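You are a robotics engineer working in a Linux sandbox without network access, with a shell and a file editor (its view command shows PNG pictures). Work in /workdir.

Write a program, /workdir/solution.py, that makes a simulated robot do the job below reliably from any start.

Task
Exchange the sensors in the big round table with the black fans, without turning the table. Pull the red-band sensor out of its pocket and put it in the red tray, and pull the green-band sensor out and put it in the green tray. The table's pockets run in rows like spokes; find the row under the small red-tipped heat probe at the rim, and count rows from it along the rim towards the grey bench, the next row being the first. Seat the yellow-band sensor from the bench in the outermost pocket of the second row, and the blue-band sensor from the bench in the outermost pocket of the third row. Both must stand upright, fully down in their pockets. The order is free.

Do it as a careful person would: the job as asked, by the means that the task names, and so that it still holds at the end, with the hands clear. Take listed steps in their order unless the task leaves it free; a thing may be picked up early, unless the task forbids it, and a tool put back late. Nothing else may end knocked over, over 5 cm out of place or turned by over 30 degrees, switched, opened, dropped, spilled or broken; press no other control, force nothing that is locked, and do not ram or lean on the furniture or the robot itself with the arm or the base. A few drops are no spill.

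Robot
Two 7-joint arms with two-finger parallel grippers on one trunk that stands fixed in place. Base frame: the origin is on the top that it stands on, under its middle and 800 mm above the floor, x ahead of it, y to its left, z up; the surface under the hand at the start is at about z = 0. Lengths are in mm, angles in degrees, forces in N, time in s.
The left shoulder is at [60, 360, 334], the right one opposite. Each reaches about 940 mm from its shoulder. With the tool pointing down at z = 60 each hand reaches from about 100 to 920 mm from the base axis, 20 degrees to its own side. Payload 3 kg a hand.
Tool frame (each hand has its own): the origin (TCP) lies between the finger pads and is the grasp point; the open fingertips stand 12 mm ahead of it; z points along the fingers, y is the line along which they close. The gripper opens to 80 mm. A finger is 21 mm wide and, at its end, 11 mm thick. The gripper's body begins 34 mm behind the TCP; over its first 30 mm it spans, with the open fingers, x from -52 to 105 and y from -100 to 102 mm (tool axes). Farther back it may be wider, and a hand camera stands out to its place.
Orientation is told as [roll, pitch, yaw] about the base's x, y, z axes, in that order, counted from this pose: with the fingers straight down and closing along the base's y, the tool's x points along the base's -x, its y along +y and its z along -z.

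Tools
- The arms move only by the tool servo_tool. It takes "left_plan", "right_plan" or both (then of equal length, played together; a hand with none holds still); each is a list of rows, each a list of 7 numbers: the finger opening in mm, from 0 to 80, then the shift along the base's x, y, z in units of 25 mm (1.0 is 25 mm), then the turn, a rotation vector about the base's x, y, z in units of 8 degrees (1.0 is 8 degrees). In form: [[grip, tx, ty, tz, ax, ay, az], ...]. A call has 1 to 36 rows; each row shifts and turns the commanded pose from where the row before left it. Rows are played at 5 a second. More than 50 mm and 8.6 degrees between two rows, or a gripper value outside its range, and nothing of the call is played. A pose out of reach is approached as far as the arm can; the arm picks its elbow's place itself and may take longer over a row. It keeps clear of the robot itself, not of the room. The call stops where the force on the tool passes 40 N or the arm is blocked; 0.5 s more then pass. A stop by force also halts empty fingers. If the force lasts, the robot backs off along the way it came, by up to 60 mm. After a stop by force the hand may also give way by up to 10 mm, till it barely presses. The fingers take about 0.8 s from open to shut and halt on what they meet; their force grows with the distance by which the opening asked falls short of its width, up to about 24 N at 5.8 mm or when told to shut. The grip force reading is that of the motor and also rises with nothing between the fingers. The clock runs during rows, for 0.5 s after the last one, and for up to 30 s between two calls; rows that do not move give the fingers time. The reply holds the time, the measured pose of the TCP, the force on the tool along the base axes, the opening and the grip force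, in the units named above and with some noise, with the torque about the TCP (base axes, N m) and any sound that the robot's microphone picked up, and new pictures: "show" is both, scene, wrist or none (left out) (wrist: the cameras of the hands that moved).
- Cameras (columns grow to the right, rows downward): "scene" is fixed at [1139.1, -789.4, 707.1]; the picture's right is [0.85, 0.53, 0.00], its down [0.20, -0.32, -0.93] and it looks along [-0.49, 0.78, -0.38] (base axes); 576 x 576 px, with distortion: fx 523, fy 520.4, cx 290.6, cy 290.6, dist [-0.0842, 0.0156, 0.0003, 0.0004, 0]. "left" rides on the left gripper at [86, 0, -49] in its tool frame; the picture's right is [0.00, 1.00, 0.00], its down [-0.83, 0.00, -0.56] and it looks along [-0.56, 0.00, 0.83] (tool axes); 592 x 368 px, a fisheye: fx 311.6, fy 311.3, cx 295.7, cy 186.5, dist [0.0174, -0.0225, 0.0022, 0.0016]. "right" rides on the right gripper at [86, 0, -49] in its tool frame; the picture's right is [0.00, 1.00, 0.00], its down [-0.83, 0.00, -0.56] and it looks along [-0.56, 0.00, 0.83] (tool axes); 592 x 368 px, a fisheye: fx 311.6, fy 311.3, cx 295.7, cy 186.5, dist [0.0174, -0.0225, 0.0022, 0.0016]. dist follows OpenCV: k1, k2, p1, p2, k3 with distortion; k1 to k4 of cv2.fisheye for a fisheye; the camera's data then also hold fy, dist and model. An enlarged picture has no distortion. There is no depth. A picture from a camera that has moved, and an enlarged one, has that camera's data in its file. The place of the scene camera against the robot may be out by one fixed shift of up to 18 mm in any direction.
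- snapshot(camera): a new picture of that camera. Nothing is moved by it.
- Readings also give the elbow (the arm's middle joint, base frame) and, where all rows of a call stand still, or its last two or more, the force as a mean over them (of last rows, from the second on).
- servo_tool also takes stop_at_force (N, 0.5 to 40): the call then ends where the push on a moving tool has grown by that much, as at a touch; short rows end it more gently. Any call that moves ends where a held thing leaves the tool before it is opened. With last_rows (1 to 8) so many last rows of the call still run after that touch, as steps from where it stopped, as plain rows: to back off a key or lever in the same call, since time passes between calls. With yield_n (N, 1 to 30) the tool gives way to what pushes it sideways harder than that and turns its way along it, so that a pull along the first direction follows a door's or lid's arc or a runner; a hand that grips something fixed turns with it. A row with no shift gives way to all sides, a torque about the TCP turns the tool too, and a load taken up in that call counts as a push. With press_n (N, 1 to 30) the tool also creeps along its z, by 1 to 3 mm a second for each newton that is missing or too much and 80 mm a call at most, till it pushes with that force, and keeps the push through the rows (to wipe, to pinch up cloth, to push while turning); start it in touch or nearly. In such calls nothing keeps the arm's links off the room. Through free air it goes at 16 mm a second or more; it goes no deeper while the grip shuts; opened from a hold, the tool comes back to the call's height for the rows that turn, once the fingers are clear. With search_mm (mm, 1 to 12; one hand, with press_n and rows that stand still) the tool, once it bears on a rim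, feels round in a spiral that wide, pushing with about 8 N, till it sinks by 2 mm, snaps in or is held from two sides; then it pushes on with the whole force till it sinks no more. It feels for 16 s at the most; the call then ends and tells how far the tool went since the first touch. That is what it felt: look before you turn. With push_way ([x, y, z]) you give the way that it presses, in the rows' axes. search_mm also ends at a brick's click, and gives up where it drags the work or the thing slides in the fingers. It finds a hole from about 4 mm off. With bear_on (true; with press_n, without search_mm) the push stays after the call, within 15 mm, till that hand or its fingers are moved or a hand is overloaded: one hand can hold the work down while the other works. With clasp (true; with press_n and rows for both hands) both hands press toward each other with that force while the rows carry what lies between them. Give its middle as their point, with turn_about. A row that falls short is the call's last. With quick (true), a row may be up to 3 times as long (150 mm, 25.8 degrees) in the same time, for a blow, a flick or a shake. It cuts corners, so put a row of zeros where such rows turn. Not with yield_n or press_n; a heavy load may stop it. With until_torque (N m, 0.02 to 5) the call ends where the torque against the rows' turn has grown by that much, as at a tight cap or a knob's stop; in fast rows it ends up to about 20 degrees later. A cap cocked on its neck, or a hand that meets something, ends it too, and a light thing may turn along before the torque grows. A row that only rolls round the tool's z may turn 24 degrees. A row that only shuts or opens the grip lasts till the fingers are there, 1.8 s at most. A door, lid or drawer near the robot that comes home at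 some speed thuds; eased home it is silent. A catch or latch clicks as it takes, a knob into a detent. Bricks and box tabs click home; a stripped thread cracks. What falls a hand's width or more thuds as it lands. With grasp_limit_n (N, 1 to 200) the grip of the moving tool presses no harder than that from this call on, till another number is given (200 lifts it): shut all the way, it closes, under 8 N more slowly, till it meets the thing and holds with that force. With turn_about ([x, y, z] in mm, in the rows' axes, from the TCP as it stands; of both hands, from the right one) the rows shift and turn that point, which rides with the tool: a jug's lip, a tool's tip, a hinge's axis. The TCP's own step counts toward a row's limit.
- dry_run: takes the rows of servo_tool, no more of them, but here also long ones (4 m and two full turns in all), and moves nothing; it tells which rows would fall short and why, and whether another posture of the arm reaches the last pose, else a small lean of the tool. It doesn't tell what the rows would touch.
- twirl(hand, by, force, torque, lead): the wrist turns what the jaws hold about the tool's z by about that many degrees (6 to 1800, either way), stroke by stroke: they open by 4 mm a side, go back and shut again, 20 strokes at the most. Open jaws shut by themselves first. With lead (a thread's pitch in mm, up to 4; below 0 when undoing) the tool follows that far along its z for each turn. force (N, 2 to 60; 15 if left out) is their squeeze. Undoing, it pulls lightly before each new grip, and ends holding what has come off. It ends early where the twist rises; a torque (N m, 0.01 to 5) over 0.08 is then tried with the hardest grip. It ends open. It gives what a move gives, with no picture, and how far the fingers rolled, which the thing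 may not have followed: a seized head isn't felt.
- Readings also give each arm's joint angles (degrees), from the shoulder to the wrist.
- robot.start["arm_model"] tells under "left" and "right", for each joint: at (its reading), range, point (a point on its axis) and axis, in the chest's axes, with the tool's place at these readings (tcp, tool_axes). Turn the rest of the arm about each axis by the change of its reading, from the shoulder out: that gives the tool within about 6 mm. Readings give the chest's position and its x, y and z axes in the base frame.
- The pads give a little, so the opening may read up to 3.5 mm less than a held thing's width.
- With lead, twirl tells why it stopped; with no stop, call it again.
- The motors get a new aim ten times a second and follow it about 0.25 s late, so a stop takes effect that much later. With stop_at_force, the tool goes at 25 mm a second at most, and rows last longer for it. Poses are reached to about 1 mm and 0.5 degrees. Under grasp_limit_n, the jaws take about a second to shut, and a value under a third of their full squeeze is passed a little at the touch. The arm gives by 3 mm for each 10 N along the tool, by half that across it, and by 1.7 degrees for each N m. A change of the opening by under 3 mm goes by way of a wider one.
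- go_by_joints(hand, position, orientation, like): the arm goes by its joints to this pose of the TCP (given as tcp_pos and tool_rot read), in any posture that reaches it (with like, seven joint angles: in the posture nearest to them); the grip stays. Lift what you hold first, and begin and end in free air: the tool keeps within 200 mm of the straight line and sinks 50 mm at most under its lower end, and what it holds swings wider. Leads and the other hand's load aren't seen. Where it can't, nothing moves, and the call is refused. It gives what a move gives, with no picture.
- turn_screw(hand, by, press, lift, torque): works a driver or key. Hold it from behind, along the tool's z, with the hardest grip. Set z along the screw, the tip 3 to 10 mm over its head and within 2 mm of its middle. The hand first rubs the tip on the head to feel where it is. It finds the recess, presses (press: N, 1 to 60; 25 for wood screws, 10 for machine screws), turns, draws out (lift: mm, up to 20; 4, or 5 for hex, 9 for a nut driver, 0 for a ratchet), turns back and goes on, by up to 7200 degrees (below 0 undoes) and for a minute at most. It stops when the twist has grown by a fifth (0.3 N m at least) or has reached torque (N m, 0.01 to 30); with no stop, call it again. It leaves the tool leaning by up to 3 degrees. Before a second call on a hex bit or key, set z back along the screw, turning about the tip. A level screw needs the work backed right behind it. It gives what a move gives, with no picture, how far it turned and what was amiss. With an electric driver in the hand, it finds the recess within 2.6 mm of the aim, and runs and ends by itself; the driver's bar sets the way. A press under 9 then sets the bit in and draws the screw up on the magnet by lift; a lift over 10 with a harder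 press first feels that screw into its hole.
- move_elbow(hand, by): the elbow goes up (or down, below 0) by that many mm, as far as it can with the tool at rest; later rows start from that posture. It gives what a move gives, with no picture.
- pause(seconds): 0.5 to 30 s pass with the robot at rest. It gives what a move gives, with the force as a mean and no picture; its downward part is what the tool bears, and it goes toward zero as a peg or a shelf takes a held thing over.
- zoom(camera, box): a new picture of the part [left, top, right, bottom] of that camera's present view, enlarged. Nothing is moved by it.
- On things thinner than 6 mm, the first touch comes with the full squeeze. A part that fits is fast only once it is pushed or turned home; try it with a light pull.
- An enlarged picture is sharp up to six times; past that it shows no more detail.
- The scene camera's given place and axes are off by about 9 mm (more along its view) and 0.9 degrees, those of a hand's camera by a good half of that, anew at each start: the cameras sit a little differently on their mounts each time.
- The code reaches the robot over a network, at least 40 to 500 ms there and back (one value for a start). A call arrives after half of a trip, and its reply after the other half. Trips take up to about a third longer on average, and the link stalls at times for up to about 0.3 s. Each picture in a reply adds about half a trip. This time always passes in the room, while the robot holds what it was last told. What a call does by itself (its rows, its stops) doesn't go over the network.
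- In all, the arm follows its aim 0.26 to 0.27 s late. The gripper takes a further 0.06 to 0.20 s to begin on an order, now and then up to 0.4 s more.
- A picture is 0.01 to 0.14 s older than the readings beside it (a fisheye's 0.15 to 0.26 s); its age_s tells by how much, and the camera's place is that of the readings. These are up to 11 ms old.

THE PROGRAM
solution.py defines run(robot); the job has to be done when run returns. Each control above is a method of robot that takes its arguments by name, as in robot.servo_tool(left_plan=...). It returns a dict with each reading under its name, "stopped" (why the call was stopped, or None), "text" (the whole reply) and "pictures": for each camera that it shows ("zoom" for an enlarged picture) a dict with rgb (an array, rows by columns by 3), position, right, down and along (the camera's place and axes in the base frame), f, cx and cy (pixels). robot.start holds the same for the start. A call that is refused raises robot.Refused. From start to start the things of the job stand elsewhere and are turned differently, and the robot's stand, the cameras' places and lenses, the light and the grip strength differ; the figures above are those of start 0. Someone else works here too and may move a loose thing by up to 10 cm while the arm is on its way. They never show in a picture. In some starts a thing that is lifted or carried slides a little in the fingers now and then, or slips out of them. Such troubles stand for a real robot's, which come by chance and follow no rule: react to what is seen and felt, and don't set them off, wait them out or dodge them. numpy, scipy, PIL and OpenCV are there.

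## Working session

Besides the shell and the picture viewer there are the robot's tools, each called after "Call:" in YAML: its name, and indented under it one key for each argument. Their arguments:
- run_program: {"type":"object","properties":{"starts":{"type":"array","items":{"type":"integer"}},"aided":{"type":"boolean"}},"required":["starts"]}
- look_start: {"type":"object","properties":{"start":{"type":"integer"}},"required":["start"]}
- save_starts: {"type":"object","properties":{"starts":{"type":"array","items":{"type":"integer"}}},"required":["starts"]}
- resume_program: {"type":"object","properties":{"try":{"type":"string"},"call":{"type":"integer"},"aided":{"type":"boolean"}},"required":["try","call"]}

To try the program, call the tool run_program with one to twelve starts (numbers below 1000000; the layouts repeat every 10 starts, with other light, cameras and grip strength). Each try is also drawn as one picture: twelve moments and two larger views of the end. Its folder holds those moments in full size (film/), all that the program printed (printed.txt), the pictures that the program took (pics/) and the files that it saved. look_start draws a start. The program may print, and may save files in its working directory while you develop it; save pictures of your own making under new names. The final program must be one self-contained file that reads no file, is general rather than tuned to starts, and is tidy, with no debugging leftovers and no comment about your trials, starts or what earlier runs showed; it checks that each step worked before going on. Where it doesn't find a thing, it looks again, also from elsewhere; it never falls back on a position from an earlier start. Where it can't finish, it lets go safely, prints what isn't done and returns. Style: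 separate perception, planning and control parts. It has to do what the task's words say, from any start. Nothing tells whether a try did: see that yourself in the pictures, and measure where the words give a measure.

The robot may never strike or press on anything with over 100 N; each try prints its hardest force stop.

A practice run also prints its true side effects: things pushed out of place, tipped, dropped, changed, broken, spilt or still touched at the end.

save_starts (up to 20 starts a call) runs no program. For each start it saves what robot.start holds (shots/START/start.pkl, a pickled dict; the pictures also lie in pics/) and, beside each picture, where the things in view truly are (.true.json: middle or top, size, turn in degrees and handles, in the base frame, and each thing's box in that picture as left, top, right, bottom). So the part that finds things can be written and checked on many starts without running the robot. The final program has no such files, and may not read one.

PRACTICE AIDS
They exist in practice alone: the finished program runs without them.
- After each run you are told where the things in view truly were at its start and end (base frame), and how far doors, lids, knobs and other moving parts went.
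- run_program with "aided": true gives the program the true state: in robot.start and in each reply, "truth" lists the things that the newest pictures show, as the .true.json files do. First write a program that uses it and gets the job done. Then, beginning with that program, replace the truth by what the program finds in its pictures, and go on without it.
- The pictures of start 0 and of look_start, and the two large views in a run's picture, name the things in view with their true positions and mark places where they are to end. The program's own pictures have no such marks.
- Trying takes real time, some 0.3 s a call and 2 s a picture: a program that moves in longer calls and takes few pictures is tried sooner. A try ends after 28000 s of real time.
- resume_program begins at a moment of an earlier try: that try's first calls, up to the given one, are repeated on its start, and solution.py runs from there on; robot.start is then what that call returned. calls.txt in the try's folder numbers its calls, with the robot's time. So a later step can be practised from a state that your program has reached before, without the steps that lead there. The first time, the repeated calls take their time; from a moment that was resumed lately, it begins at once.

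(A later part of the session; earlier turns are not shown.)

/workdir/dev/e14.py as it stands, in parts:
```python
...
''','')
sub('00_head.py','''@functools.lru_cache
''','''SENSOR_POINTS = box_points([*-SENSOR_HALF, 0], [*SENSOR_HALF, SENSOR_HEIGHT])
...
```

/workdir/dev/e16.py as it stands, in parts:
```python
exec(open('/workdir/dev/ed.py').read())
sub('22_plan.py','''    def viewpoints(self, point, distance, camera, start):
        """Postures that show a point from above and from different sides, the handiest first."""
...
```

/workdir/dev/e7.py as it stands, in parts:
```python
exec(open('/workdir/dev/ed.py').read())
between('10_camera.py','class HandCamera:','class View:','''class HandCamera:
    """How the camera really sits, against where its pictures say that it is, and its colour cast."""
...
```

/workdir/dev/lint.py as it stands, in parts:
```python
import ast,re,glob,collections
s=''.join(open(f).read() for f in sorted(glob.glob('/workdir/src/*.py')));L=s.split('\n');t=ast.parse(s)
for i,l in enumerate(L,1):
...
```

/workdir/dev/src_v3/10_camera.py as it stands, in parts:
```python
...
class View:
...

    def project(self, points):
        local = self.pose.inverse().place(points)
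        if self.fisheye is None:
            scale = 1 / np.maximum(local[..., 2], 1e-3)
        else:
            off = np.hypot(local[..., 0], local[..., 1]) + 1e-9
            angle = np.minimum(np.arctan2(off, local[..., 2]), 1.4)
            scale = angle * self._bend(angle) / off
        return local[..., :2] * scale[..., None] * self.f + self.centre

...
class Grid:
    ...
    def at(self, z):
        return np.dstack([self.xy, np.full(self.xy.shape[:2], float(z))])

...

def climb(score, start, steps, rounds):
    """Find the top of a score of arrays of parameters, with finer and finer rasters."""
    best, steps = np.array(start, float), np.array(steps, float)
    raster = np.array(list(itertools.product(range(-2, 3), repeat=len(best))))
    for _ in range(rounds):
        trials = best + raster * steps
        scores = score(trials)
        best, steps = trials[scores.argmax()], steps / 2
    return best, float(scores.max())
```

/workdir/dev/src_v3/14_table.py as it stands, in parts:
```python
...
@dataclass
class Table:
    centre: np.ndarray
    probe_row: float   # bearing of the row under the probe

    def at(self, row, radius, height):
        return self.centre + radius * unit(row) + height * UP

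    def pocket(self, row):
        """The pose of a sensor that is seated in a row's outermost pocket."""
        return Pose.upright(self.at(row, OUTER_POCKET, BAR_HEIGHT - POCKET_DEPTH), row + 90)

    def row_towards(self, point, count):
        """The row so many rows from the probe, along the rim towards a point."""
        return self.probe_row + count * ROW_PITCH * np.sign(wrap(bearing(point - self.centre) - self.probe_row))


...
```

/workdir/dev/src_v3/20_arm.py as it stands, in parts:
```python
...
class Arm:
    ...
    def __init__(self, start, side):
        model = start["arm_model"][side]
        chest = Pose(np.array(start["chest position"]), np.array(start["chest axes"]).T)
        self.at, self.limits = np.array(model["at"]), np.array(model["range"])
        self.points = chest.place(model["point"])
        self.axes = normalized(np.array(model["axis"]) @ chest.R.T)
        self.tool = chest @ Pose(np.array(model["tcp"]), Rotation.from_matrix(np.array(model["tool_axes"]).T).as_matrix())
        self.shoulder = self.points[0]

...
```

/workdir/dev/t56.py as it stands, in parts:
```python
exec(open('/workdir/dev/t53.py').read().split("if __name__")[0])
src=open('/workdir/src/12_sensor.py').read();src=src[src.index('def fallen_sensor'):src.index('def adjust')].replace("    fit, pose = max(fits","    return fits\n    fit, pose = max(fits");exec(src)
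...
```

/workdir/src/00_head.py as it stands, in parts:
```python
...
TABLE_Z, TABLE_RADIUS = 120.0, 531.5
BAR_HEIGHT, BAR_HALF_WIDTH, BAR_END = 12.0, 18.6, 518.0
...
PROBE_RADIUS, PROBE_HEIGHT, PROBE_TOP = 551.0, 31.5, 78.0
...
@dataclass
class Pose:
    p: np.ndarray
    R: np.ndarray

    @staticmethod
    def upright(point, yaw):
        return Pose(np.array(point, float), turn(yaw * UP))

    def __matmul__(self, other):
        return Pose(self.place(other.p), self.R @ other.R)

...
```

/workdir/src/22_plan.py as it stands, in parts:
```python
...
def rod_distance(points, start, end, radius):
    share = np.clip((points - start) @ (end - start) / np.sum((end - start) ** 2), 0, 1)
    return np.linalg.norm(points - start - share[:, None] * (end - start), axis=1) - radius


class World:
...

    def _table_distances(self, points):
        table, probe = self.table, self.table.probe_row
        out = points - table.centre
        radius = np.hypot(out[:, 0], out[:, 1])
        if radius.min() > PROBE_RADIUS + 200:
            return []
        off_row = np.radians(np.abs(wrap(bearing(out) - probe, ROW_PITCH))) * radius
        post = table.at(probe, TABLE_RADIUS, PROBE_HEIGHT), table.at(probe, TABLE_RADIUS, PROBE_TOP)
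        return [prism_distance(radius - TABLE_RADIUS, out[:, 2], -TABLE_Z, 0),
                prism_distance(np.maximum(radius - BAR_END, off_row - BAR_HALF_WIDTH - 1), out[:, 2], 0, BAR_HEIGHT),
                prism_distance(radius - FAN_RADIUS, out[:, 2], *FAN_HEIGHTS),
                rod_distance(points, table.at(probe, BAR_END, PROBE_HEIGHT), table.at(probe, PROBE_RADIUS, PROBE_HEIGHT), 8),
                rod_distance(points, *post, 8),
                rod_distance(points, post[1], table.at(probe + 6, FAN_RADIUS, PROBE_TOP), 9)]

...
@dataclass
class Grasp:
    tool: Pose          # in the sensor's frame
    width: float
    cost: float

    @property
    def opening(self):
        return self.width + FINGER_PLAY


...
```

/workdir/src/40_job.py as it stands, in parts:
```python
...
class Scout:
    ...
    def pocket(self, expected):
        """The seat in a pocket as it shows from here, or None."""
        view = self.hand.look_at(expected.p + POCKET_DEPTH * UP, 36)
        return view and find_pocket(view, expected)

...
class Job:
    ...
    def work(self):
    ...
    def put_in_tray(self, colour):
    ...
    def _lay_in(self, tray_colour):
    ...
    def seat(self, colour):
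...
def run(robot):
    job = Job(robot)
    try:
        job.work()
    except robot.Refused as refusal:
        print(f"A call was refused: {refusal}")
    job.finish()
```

```bash
cd /workdir && cat src/40_job.py
```

```text
# ==================================================================== job

class Scout:
    """Takes the camera to where it is needed and keeps the world up to date."""

    # Places of the tool, with its heading, lean and spin, and shifts of them for further tours.
    BENCH_VIEWS = (((560, 420, 330), (10, -25, 0)), ((560, 80, 330), (0, -25, 0)),
                   ((480, 480, 330), (-80, -15, 0)), ((450, 130, 330), (-100, -15, 0)),
                   ((330, 150, 330), (-140, -22, 0)), ((420, 470, 330), (-175, -12, 0)),
                   ((540, 400, 300), (-20, 25, 180)), ((560, 110, 300), (-20, 30, 180)))
    TABLE_VIEWS = (((800, 240, 300), (20, 45, 180)), ((780, 380, 300), (20, 40, 180)),
                   ((750, 480, 300), (30, 40, 180)), ((790, 340, 300), (25, -5, 0)))
    SHIFTS = ((0, 0, 0), (-50, 90, 0), (30, -90, 0))

    def __init__(self, pilot):
        self.pilot, self.hand, self.planner, self.world = pilot, pilot.hand, pilot.planner, pilot.world

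    def _visit(self, postures):
        """Go to those of some postures to which there is a way; gives the view from each."""
        for joints in postures:
            try:
                self.pilot.travel(joints, 80)
            except DeadEnd:
                continue
            yield self.hand.look()

    def _tour(self, views, shift=(0, 0, 0)):
        poses = (Pose(np.add(place, shift, dtype=float), tool_axes(*angles)) for place, angles in views)
        return self._visit(joints for joints in map(self.planner.posture, poses) if joints is not None)

    def views_of(self, point, distance, count=3, aslant=False):
        """Bring the camera over a point, from a different side each time."""
        postures = self.planner.viewpoints(point, distance, self.hand.camera_mount, self.hand.joints, aslant)
        yield from itertools.islice(self._visit(postures), count)

    def _sightings(self, level, reach):
        """The standing sensors on a level that show from here."""
        wide = self.hand.look()
        grid = Grid.around(wide.on_level(wide.centre, level + SENSOR_HEIGHT), reach, 1.0)
        found = []
        for _, spot in spot_connectors(wide, grid, level, 0.25, 3):
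            if self.world.table is None or self.world.level_under(spot.p) == level:
                view = self.hand.look_at(spot.p + 30 * UP, 35)
                sighting = view and standing_sensor(view, spot.p)
                if sighting and sighting.colour:
                    found.append(sighting)
        return found

    def _note_trays(self, view):
        seen = {colour: pose for colour in TRAY_OF if (pose := find_tray(view, colour))}
        self.world.trays.update(seen)
        return seen

    def survey(self):
        """Look over the bench and the table, set the camera right by the sensors, and find everything."""
        world, sightings, bench, table = self.world, [], [], []
        for shift in self.SHIFTS:
            if len(world.trays) < len(TRAY_OF) or not set(ROW_OF) <= set(world.sensors):
                for view in self._tour(self.BENCH_VIEWS, shift):
                    bench.append(view)
                    sightings += self._sightings(0.0, 380)
            if not world.table or not set(TRAY_OF) <= set(world.sensors):
                for view in self._tour(self.TABLE_VIEWS, shift):
                    table.append(view)
                    sightings += self._sightings(SEAT_Z, 380)
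            for colour, pose in calibrate(sightings, self.hand.camera).items():
                world.note_sensor(colour, pose)
            world.table = find_table(table) if table else None
            for view in bench:
                self._note_trays(view)
            if world.table and len(world.trays) == len(TRAY_OF) and len(world.sensors) == len(BAND_RGB):
                break
        if not (world.table and bench):
            raise Trouble("the table and its probe were not found")
        eyes = np.array([view.pose.p for view in bench])
        grid = Grid(eyes.min(0) - 350, eyes.max(0) + 300, 3.0)
        world.set_fixtures(grid, fixture_heights(bench, grid))

    def glance(self, *levels):
        """Take note of the trays and the standing sensors that show from here; gives those sensors' colours."""
        self._note_trays(self.hand.look())
        seen = [s for level in levels for s in self._sightings(level, 260) if s.colour != self.pilot.held]
        for sighting in seen:
            self.world.note_sensor(sighting.colour, sighting.pose)
        return [sighting.colour for sighting in seen]

    def can_see(self, sensor):
        """Whether nothing, such as a fan, is between the camera and a sensor's pose."""
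        return self.world.in_sight(self.hand.pose.place(self.hand.camera_mount.p), sensor.place([0, 0, 30]))

    def confirm(self, colour):
        """Look closely at a sensor where it was last seen; tells whether it is there."""
        known = self.world.sensors.get(colour)
        view = known and self.hand.look_at(known.place([0, 0, 26]), 35)
        if not view:
            return False
        if known.tilt > 45:
            pose = fallen_sensor(view, known.place(BAND_HEIGHT * UP), colour, self.world.level_under(known.p), known)
        else:
            seen = standing_sensor(view, known.p)
            same = seen and (seen.colour == colour if seen.colour else np.linalg.norm(seen.pose.p - known.p) < 6)
            pose = same and seen.pose
        if pose:
            self.world.note_sensor(colour, pose)
        return bool(pose)

    def _find_at(self, band, colour):
        """Look closely at a point that has a band's colour; tells whether the sensor is there."""
        level, view = self.world.level_under(band), self.hand.look_at(band, 38)
        if not view:
            return False
        seen = standing_sensor(view, band - BAND_HEIGHT * UP)
        pose = seen.pose if seen and seen.colour == colour else fallen_sensor(view, band - 4 * UP, colour, level)
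        if pose:
            self.world.note_sensor(colour, pose)
        return bool(pose)

    def find_sensor(self, colour):
        """Look for a sensor that is not where it was: near there first, then everywhere."""
        last, earlier = self.world.last_seen.get(colour, self.world.bench), []
        under = np.r_[last[:2], self.world.level_under(last)]
        for view in itertools.chain(self.views_of(under, 260, 4), self.views_of(under, 240, 6, aslant=True),
                                    self._tour(self.BENCH_VIEWS + self.TABLE_VIEWS)):
            if colour in self.glance(0.0, SEAT_Z):
                return
            sight = view.pose.p, [ray for part in self.hand.look_around() for ray in band_rays(part, colour)]
            bands = [band for other in earlier for band in crossings(*sight, *other)
                     if -8 < band[2] - self.world.level_under(band) < SENSOR_HEIGHT + BAR_HEIGHT]
            if any(self._find_at(band, colour) for band in apart(bands, last, 12)[:8]):
                return
            earlier.append(sight)
        raise DeadEnd("the sensor was not found")

    def find_tray(self, colour):
        """Make sure of a tray's place: from here, or from over its last place, or else from everywhere."""
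        last = self.world.trays[colour].p if colour in self.world.trays else self.world.bench
        for view in itertools.chain([self.hand.look()], self.views_of(last, 300, 2), self.views_of(last, 430),
                                    self._tour(self.BENCH_VIEWS)):
            if colour in self._note_trays(view):
                return
        raise DeadEnd("its tray was not found")

    def pocket(self, expected):
        """The seat in a pocket as it shows from here, or None."""
        view = self.hand.look_at(expected.p + POCKET_DEPTH * UP, 36)
        return view and find_pocket(view, expected)

    def find_pocket(self, expected):
        for _ in self.views_of(expected.p + POCKET_DEPTH * UP, 170):
            if seat := self.pocket(expected):
                return seat
        raise DeadEnd("its pocket was not found")

    def check_load(self):
        """Measure how the sensor lies in the fingers, unless a fan hides it."""
        expected = self.hand.pose @ self.pilot.load
        view = self.can_see(expected) and self.hand.look_at(expected.place([0, 0, 30]), 30)
        pose = view and held_sensor(view, self.hand.pose @ self.pilot.first_load, self.pilot.held)
        if pose:
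            self.pilot.load = self.hand.pose.inverse() @ pose
        return bool(pose)

    def is_in_tray(self, colour):
        """Whether the tray of a colour is seen to hold its sensor."""
        self.find_tray(colour)
        for view in itertools.chain([self.hand.look()], self.views_of(self.world.trays[colour].p, 260, 2)):
            tray = self.world.trays[colour]
            close = view.steepness(tray.p) > 0.55 and self.hand.look_at(tray.p, 70)
            if close and tray_holds(close, tray, colour):
                return True
        return False

    def is_seated(self, colour, seat):
        """Whether a sensor is seen to stand on the floor of its pocket."""
        for view in itertools.chain([self.hand.look()], self.views_of(seat.p + SENSOR_HEIGHT * UP, 170)):
            if np.linalg.norm(view.pose.p - seat.p) < 260 and self.confirm(colour):
                off = (self.pocket(seat) or seat).inverse() @ self.world.sensors[colour]
                if np.abs(off.p).max() < 2.8 and abs(wrap(off.yaw, 180)) < 12:
                    return True
        return False


class Job:
    """The steps of the exchange, each checked and tried anew if it has not worked."""

    ROUNDS, TRIES = 3, 4

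    def __init__(self, robot):
        self.hand, self.idle_hand = Hand(robot, "left"), Hand(robot, "right")
        self.world = World(self.hand.arm.shoulder)
        self.planner = Planner(self.hand.arm, self.world)
        self.pilot = Pilot(self.hand, self.planner)
        self.scout = Scout(self.pilot)
        self.home = self.hand.joints
        self.seats, self.done = {}, set()

    def work(self):
        if not self.attempt("survey", self.prepare):
            return
        for _ in range(self.ROUNDS):
            for colour in [*TRAY_OF, *sorted(ROW_OF, key=self._room_to_take, reverse=True)]:
                step = self.put_in_tray if colour in TRAY_OF else self.seat
                if colour not in self.done and self.attempt(f"{colour}-band sensor", step, colour):
                    self.done.add(colour)
                if self.pilot.held and not self.attempt("letting go", self.let_go):
                    return
            self.attempt("last look", self.review)
            if len(self.done) == len(TRAY_OF) + len(ROW_OF):
                return

    def finish(self):
        """Clear the hand and tell what is not done."""
        if self.pilot.held:
            self.attempt("letting go", self.let_go)
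        self.attempt("parking", self.pilot.travel, self.home)
        for colour in [*TRAY_OF, *ROW_OF]:
            goal = "in its tray" if colour in TRAY_OF else f"seated in row {ROW_OF[colour]}"
            print(f"{'Done' if colour in self.done else 'NOT DONE'}: {colour}-band sensor {goal}.")

    def attempt(self, name, step, *arguments):
        """Try a step a few times, backing off after each trouble; tells whether it has worked."""
        for _ in range(self.TRIES):
            try:
                step(*arguments)
                return True
            except Trouble as trouble:
                print(f"{name}: {trouble}")
                with contextlib.suppress(Trouble):
                    self.pilot.back_off()
                if isinstance(trouble, DeadEnd):
                    break
        return False

    def prepare(self):
        self.idle_hand.line(Pose(self.idle_hand.arm.shoulder + [340, -60, 50], tool_axes(0)), 35.0)
        self.scout.survey()
        for colour, count in ROW_OF.items():
            self.seats[colour] = self.world.table.pocket(self.world.table.row_towards(self.world.bench, count))

    def review(self):
        """Look again at all that counts as done."""
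        for colour in [*ROW_OF, *TRAY_OF]:
            if colour in self.done and not self._in_place(colour):
                self.done.remove(colour)
                self.world.sensors.pop(colour, None)

    def _in_place(self, colour):
        return self.scout.is_in_tray(colour) if colour in TRAY_OF else self.scout.is_seated(colour, self.seats[colour])

    def _plan_to_seat(self, colour):
        return self.planner.pick_to_seat(colour, self.seats[colour], self.world.sensors[colour])

    def _room_to_take(self, colour):
        choice = colour in self.world.sensors and colour not in self.done and self._plan_to_seat(colour)
        return min(choice[1].room, self.planner.PLENTY) if choice else 0.0

    def take(self, colour, plan):
        """Pick a sensor up; plan gives the grasp and the approach for its present place."""
        world, pilot, scout = self.world, self.pilot, self.scout
        for _ in range(5):
            if colour not in world.sensors:
                scout.find_sensor(colour)
            planned, choice = world.sensors[colour], plan(colour)
            if choice is None:
                del world.sensors[colour]
                raise DeadEnd("there is no room to take hold of it")
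            grasp, way = choice
            if not pilot.hover(way, grasp.opening):
                continue
            scout.glance(world.level_under(planned.p))
            if not scout.confirm(colour):
                del world.sensors[colour]
                continue
            way = Approach(world.sensors[colour] @ grasp.tool)
            if planned.near(world.sensors[colour], 8, 9) and world.room(way.goal, grasp.opening, colour) > 1:
                if self._reach_in(colour, grasp, way):
                    pilot.lift()
                    return
                pilot.creep(way.behind)
                pilot.go(way.hover)
        raise Trouble("it could not be picked up")

    def _reach_in(self, colour, grasp, way):
        """From the hover pose to the shut fingers, looking again on the way."""
        planned = self.world.sensors[colour]
        self.pilot.creep(way.behind)
        if self.scout.can_see(planned):
            if not (self.scout.confirm(colour) and planned.near(self.world.sensors[colour], 4, 8)):
                return False
        goal = self.world.sensors[colour] @ grasp.tool
        self.pilot.lower(goal)
        if self.hand.pose.near(goal, 2.5, 3) and self.pilot.close_on(colour, grasp):
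            return True
        self.world.failures.append(goal)
        return False

    def put_in_tray(self, colour):
        if colour not in self.world.trays:
            self.scout.find_tray(colour)
        if not self.pilot.held:
            if colour not in self.world.sensors and self._in_place(colour):
                return
            self.take(colour, self.planner.pick)
        self._lay_in(colour)
        if not self._in_place(colour):
            raise Trouble("it is not seen in its tray")

    def _lay_in(self, tray_colour):
        world, pilot, colour = self.world, self.pilot, self.pilot.held
        for _ in range(4):
            tray = world.trays[tray_colour]
            way = self.planner.lay_in_tray(tray, pilot.load, pilot.loose)
            if way is None:
                raise DeadEnd("its tray can't be reached")
            if not pilot.hover(way):
                continue
            self.scout.find_tray(tray_colour)
            if tray.near(world.trays[tray_colour], 5, 6, 180):
                if (self.hand.pose.near(way.hover, 5, 5) or pilot.hover(way)) and pilot.put(way):
                    del world.sensors[colour]
                    return
        raise Trouble("it could not be laid in the tray")

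    def seat(self, colour):
        pilot, scout, expected, seat = self.pilot, self.scout, self.seats[colour], None
        if not pilot.held:
            self.take(colour, lambda _: self._plan_to_seat(colour) or self.planner.pick(colour))
            if scout.check_load() and pilot.slide > 6:
                self.let_go()
                raise Trouble("it has slid too far to be carried safely")
        for _ in range(5):
            way = self.planner.stand(both_ways(expected), pilot.load, pilot.loose)
            if way is None:
                break
            if not pilot.hover(way):
                continue
            seat = scout.pocket(expected) or seat
            if seat is None:
                seat = scout.find_pocket(expected)
            elif self._insert(seat):
                pilot.release()
                if not self._in_place(colour):
                    raise Trouble("it is not seen fully down in its pocket")
                return
            scout.check_load()
        self.let_go()
        raise Trouble("it has to be taken hold of in another way")

    def _insert(self, seat):
        """From the hover pose down into a pocket, feeling round it if need be; tells whether the floor is reached."""
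        pilot, scout = self.pilot, self.scout
        scout.check_load()
        seat = facing(seat, self.hand.pose @ pilot.load)
        way = Approach(seat @ pilot.load.inverse())
        if not self.hand.pose.near(way.hover, 15, 12):
            return False
        pilot.creep(way.goal.shifted(20 * UP))
        scout.check_load()
        for offset in sorted(itertools.product((0, -1.7, 1.7), repeat=2), key=lambda xy: np.hypot(xy[0], 1.1 * xy[1])):
            aim = seat.nudged([*offset, 0, 0, 0, 0])
            way = Approach(aim @ pilot.load.inverse())
            pilot.creep(way.above, 3.0)
            pilot.lower(way.goal.shifted(-2.5 * UP))
            scout.check_load()
            if (self.hand.pose @ pilot.load).near(aim, 3.5, 6):
                return True
            pilot.creep(way.above, 15.0)
        pilot.go(way.hover, 10.0)
        return False

    def _plan_to_let_go(self):
        """The approach that sets the held sensor down as it is best taken again, or where it came from; or None."""
        planner, pilot, colour = self.planner, self.pilot, self.pilot.held
        for load in (pilot.load, pilot.first_load):
            way = colour in ROW_OF and planner.set_down(colour, self.seats[colour], pilot.origin, load, pilot.loose)
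            if way := way or planner.stand(both_ways(pilot.origin), load, pilot.loose):
                return way
        return None

    def let_go(self):
        """Set the held sensor down in a safe place; if there is no other, in a tray."""
        pilot = self.pilot
        if not pilot.held:
            return
        way = self._plan_to_let_go()
        if way and pilot.hover(way):
            self.scout.glance(self.world.level_under(way.goal.p))
            if not self.world.is_free(way.goal @ pilot.load):
                raise Trouble("the place to set it down is taken")
            if pilot.put(Approach(way.goal.shifted(-2 * UP))):
                return
        for tray_colour in list(self.world.trays):
            with contextlib.suppress(DeadEnd):
                self._lay_in(tray_colour)
                return
        raise DeadEnd("there is no place to set the sensor down")


def run(robot):
    job = Job(robot)
    try:
        job.work()
    except robot.Refused as refusal:
        print(f"A call was refused: {refusal}")
    job.finish()
```

```bash
cd /workdir && cp -r src dev/src_v4 && cat dev/ed.py && cat > /tmp/tidy.py <<'EOF'
import sys; sys.path.insert(0,'/workdir/dev')
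import re
def sub(f,old,new):
    p='/workdir/src/'+f; s=open(p).read(); assert s.count(old)==1,(f,old,s.count(old)); open(p,'w').write(s.replace(old,new))
sub('20_arm.py','''        self.tool = chest @ Pose(np.array(model["tcp"]), Rotation.from_matrix(np.array(model["tool_axes"]).T).as_matrix())
''','''        axes = Rotation.from_matrix(np.array(model["tool_axes"]).T).as_matrix()
        self.tool = chest @ Pose(np.array(model["tcp"]), axes)
''')
sub('22_plan.py','''        post = table.at(probe, TABLE_RADIUS, PROBE_HEIGHT), table''','''        tip = table.at(probe, BAR_END, PROBE_HEIGHT), table.at(probe, PROBE_RADIUS, PROBE_HEIGHT)
        post = table.at(probe, TABLE_RADIUS, PROBE_HEIGHT), table''')
sub('22_plan.py','''rod_distance(points, table.at(probe, BAR_END, PROBE_HEIGHT), table.at(probe, PROBE_RADIUS, PROBE_HEIGHT), 8),''','''rod_distance(points, *tip, 8),''')
sub('22_plan.py','''    def _table_distances(self, points):
''','''    def _table_distances(self, points):
        """Distances from the table, its bars, its fans and the three rods of the probe."""
''')
sub('10_camera.py','\n\n\n\ndef climb','\n\n\ndef climb')
sub('00_head.py','''class Pose:
''','''class Pose:
    """A place and the axes of a frame."""
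''')
sub('14_table.py','''class Table:
''','''class Table:
    """The round table; a row is told by its bearing from the centre."""
''')
sub('22_plan.py','''class Grasp:
''','''class Grasp:
    """One way to hold a sensor."""
''')
sub('10_camera.py','''    def project(self, points):
''','''    def project(self, points):
        """Pixels at which points show."""
''')
sub('40_job.py','''    def work(self):
''','''    def work(self):
        """Survey, then go through the sensors till a last look shows all in their places."""
''')
sub('40_job.py','''    def put_in_tray(self, colour):
''','''    def put_in_tray(self, colour):
        """Take an old sensor to the tray of its colour."""
''')
sub('40_job.py','''    def _lay_in(self, tray_colour):
''','''    def _lay_in(self, tray_colour):
        """Lay the held sensor in a tray, once the tray is seen to be where it was."""
''')
sub('40_job.py','''    def seat(self, colour):
''','''    def seat(self, colour):
        """Take a new sensor to its pocket."""
''')
sub('40_job.py','''def run(robot):
''','''def run(robot):
    """Do the exchange and print what is done and what is not."""
''')
# spacing between the parts
import glob
fs=sorted(glob.glob('/workdir/src/*.py'))
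for i,f in enumerate(fs):
    s=open(f).read().strip('\n')+'\n'
    open(f,'w').write(('\n\n' if i else '')+s)
EOF
python3 /tmp/tidy.py && python3 dev/lint.py && sh dev/mk.sh && tail -5 solution.py
```

```text
def sub(path,old,new):
    path='/workdir/src/'+path
    s=open(path).read();assert s.count(old)==1,(path,old,s.count(old));open(path,'w').write(s.replace(old,new))
def between(path,a,b,new):
    path='/workdir/src/'+path
    s=open(path).read();i=s.index(a);j=s.index(b,i) if b else len(s);open(path,'w').write(s[:i]+new+s[j:])
unused run
unused numpy
no doc: []
1909
1964 solution.py
_dump('fallen_sensor');_dump('held_sensor')
_run=run
def run(robot):
    _count(robot)
    _run(robot)
```

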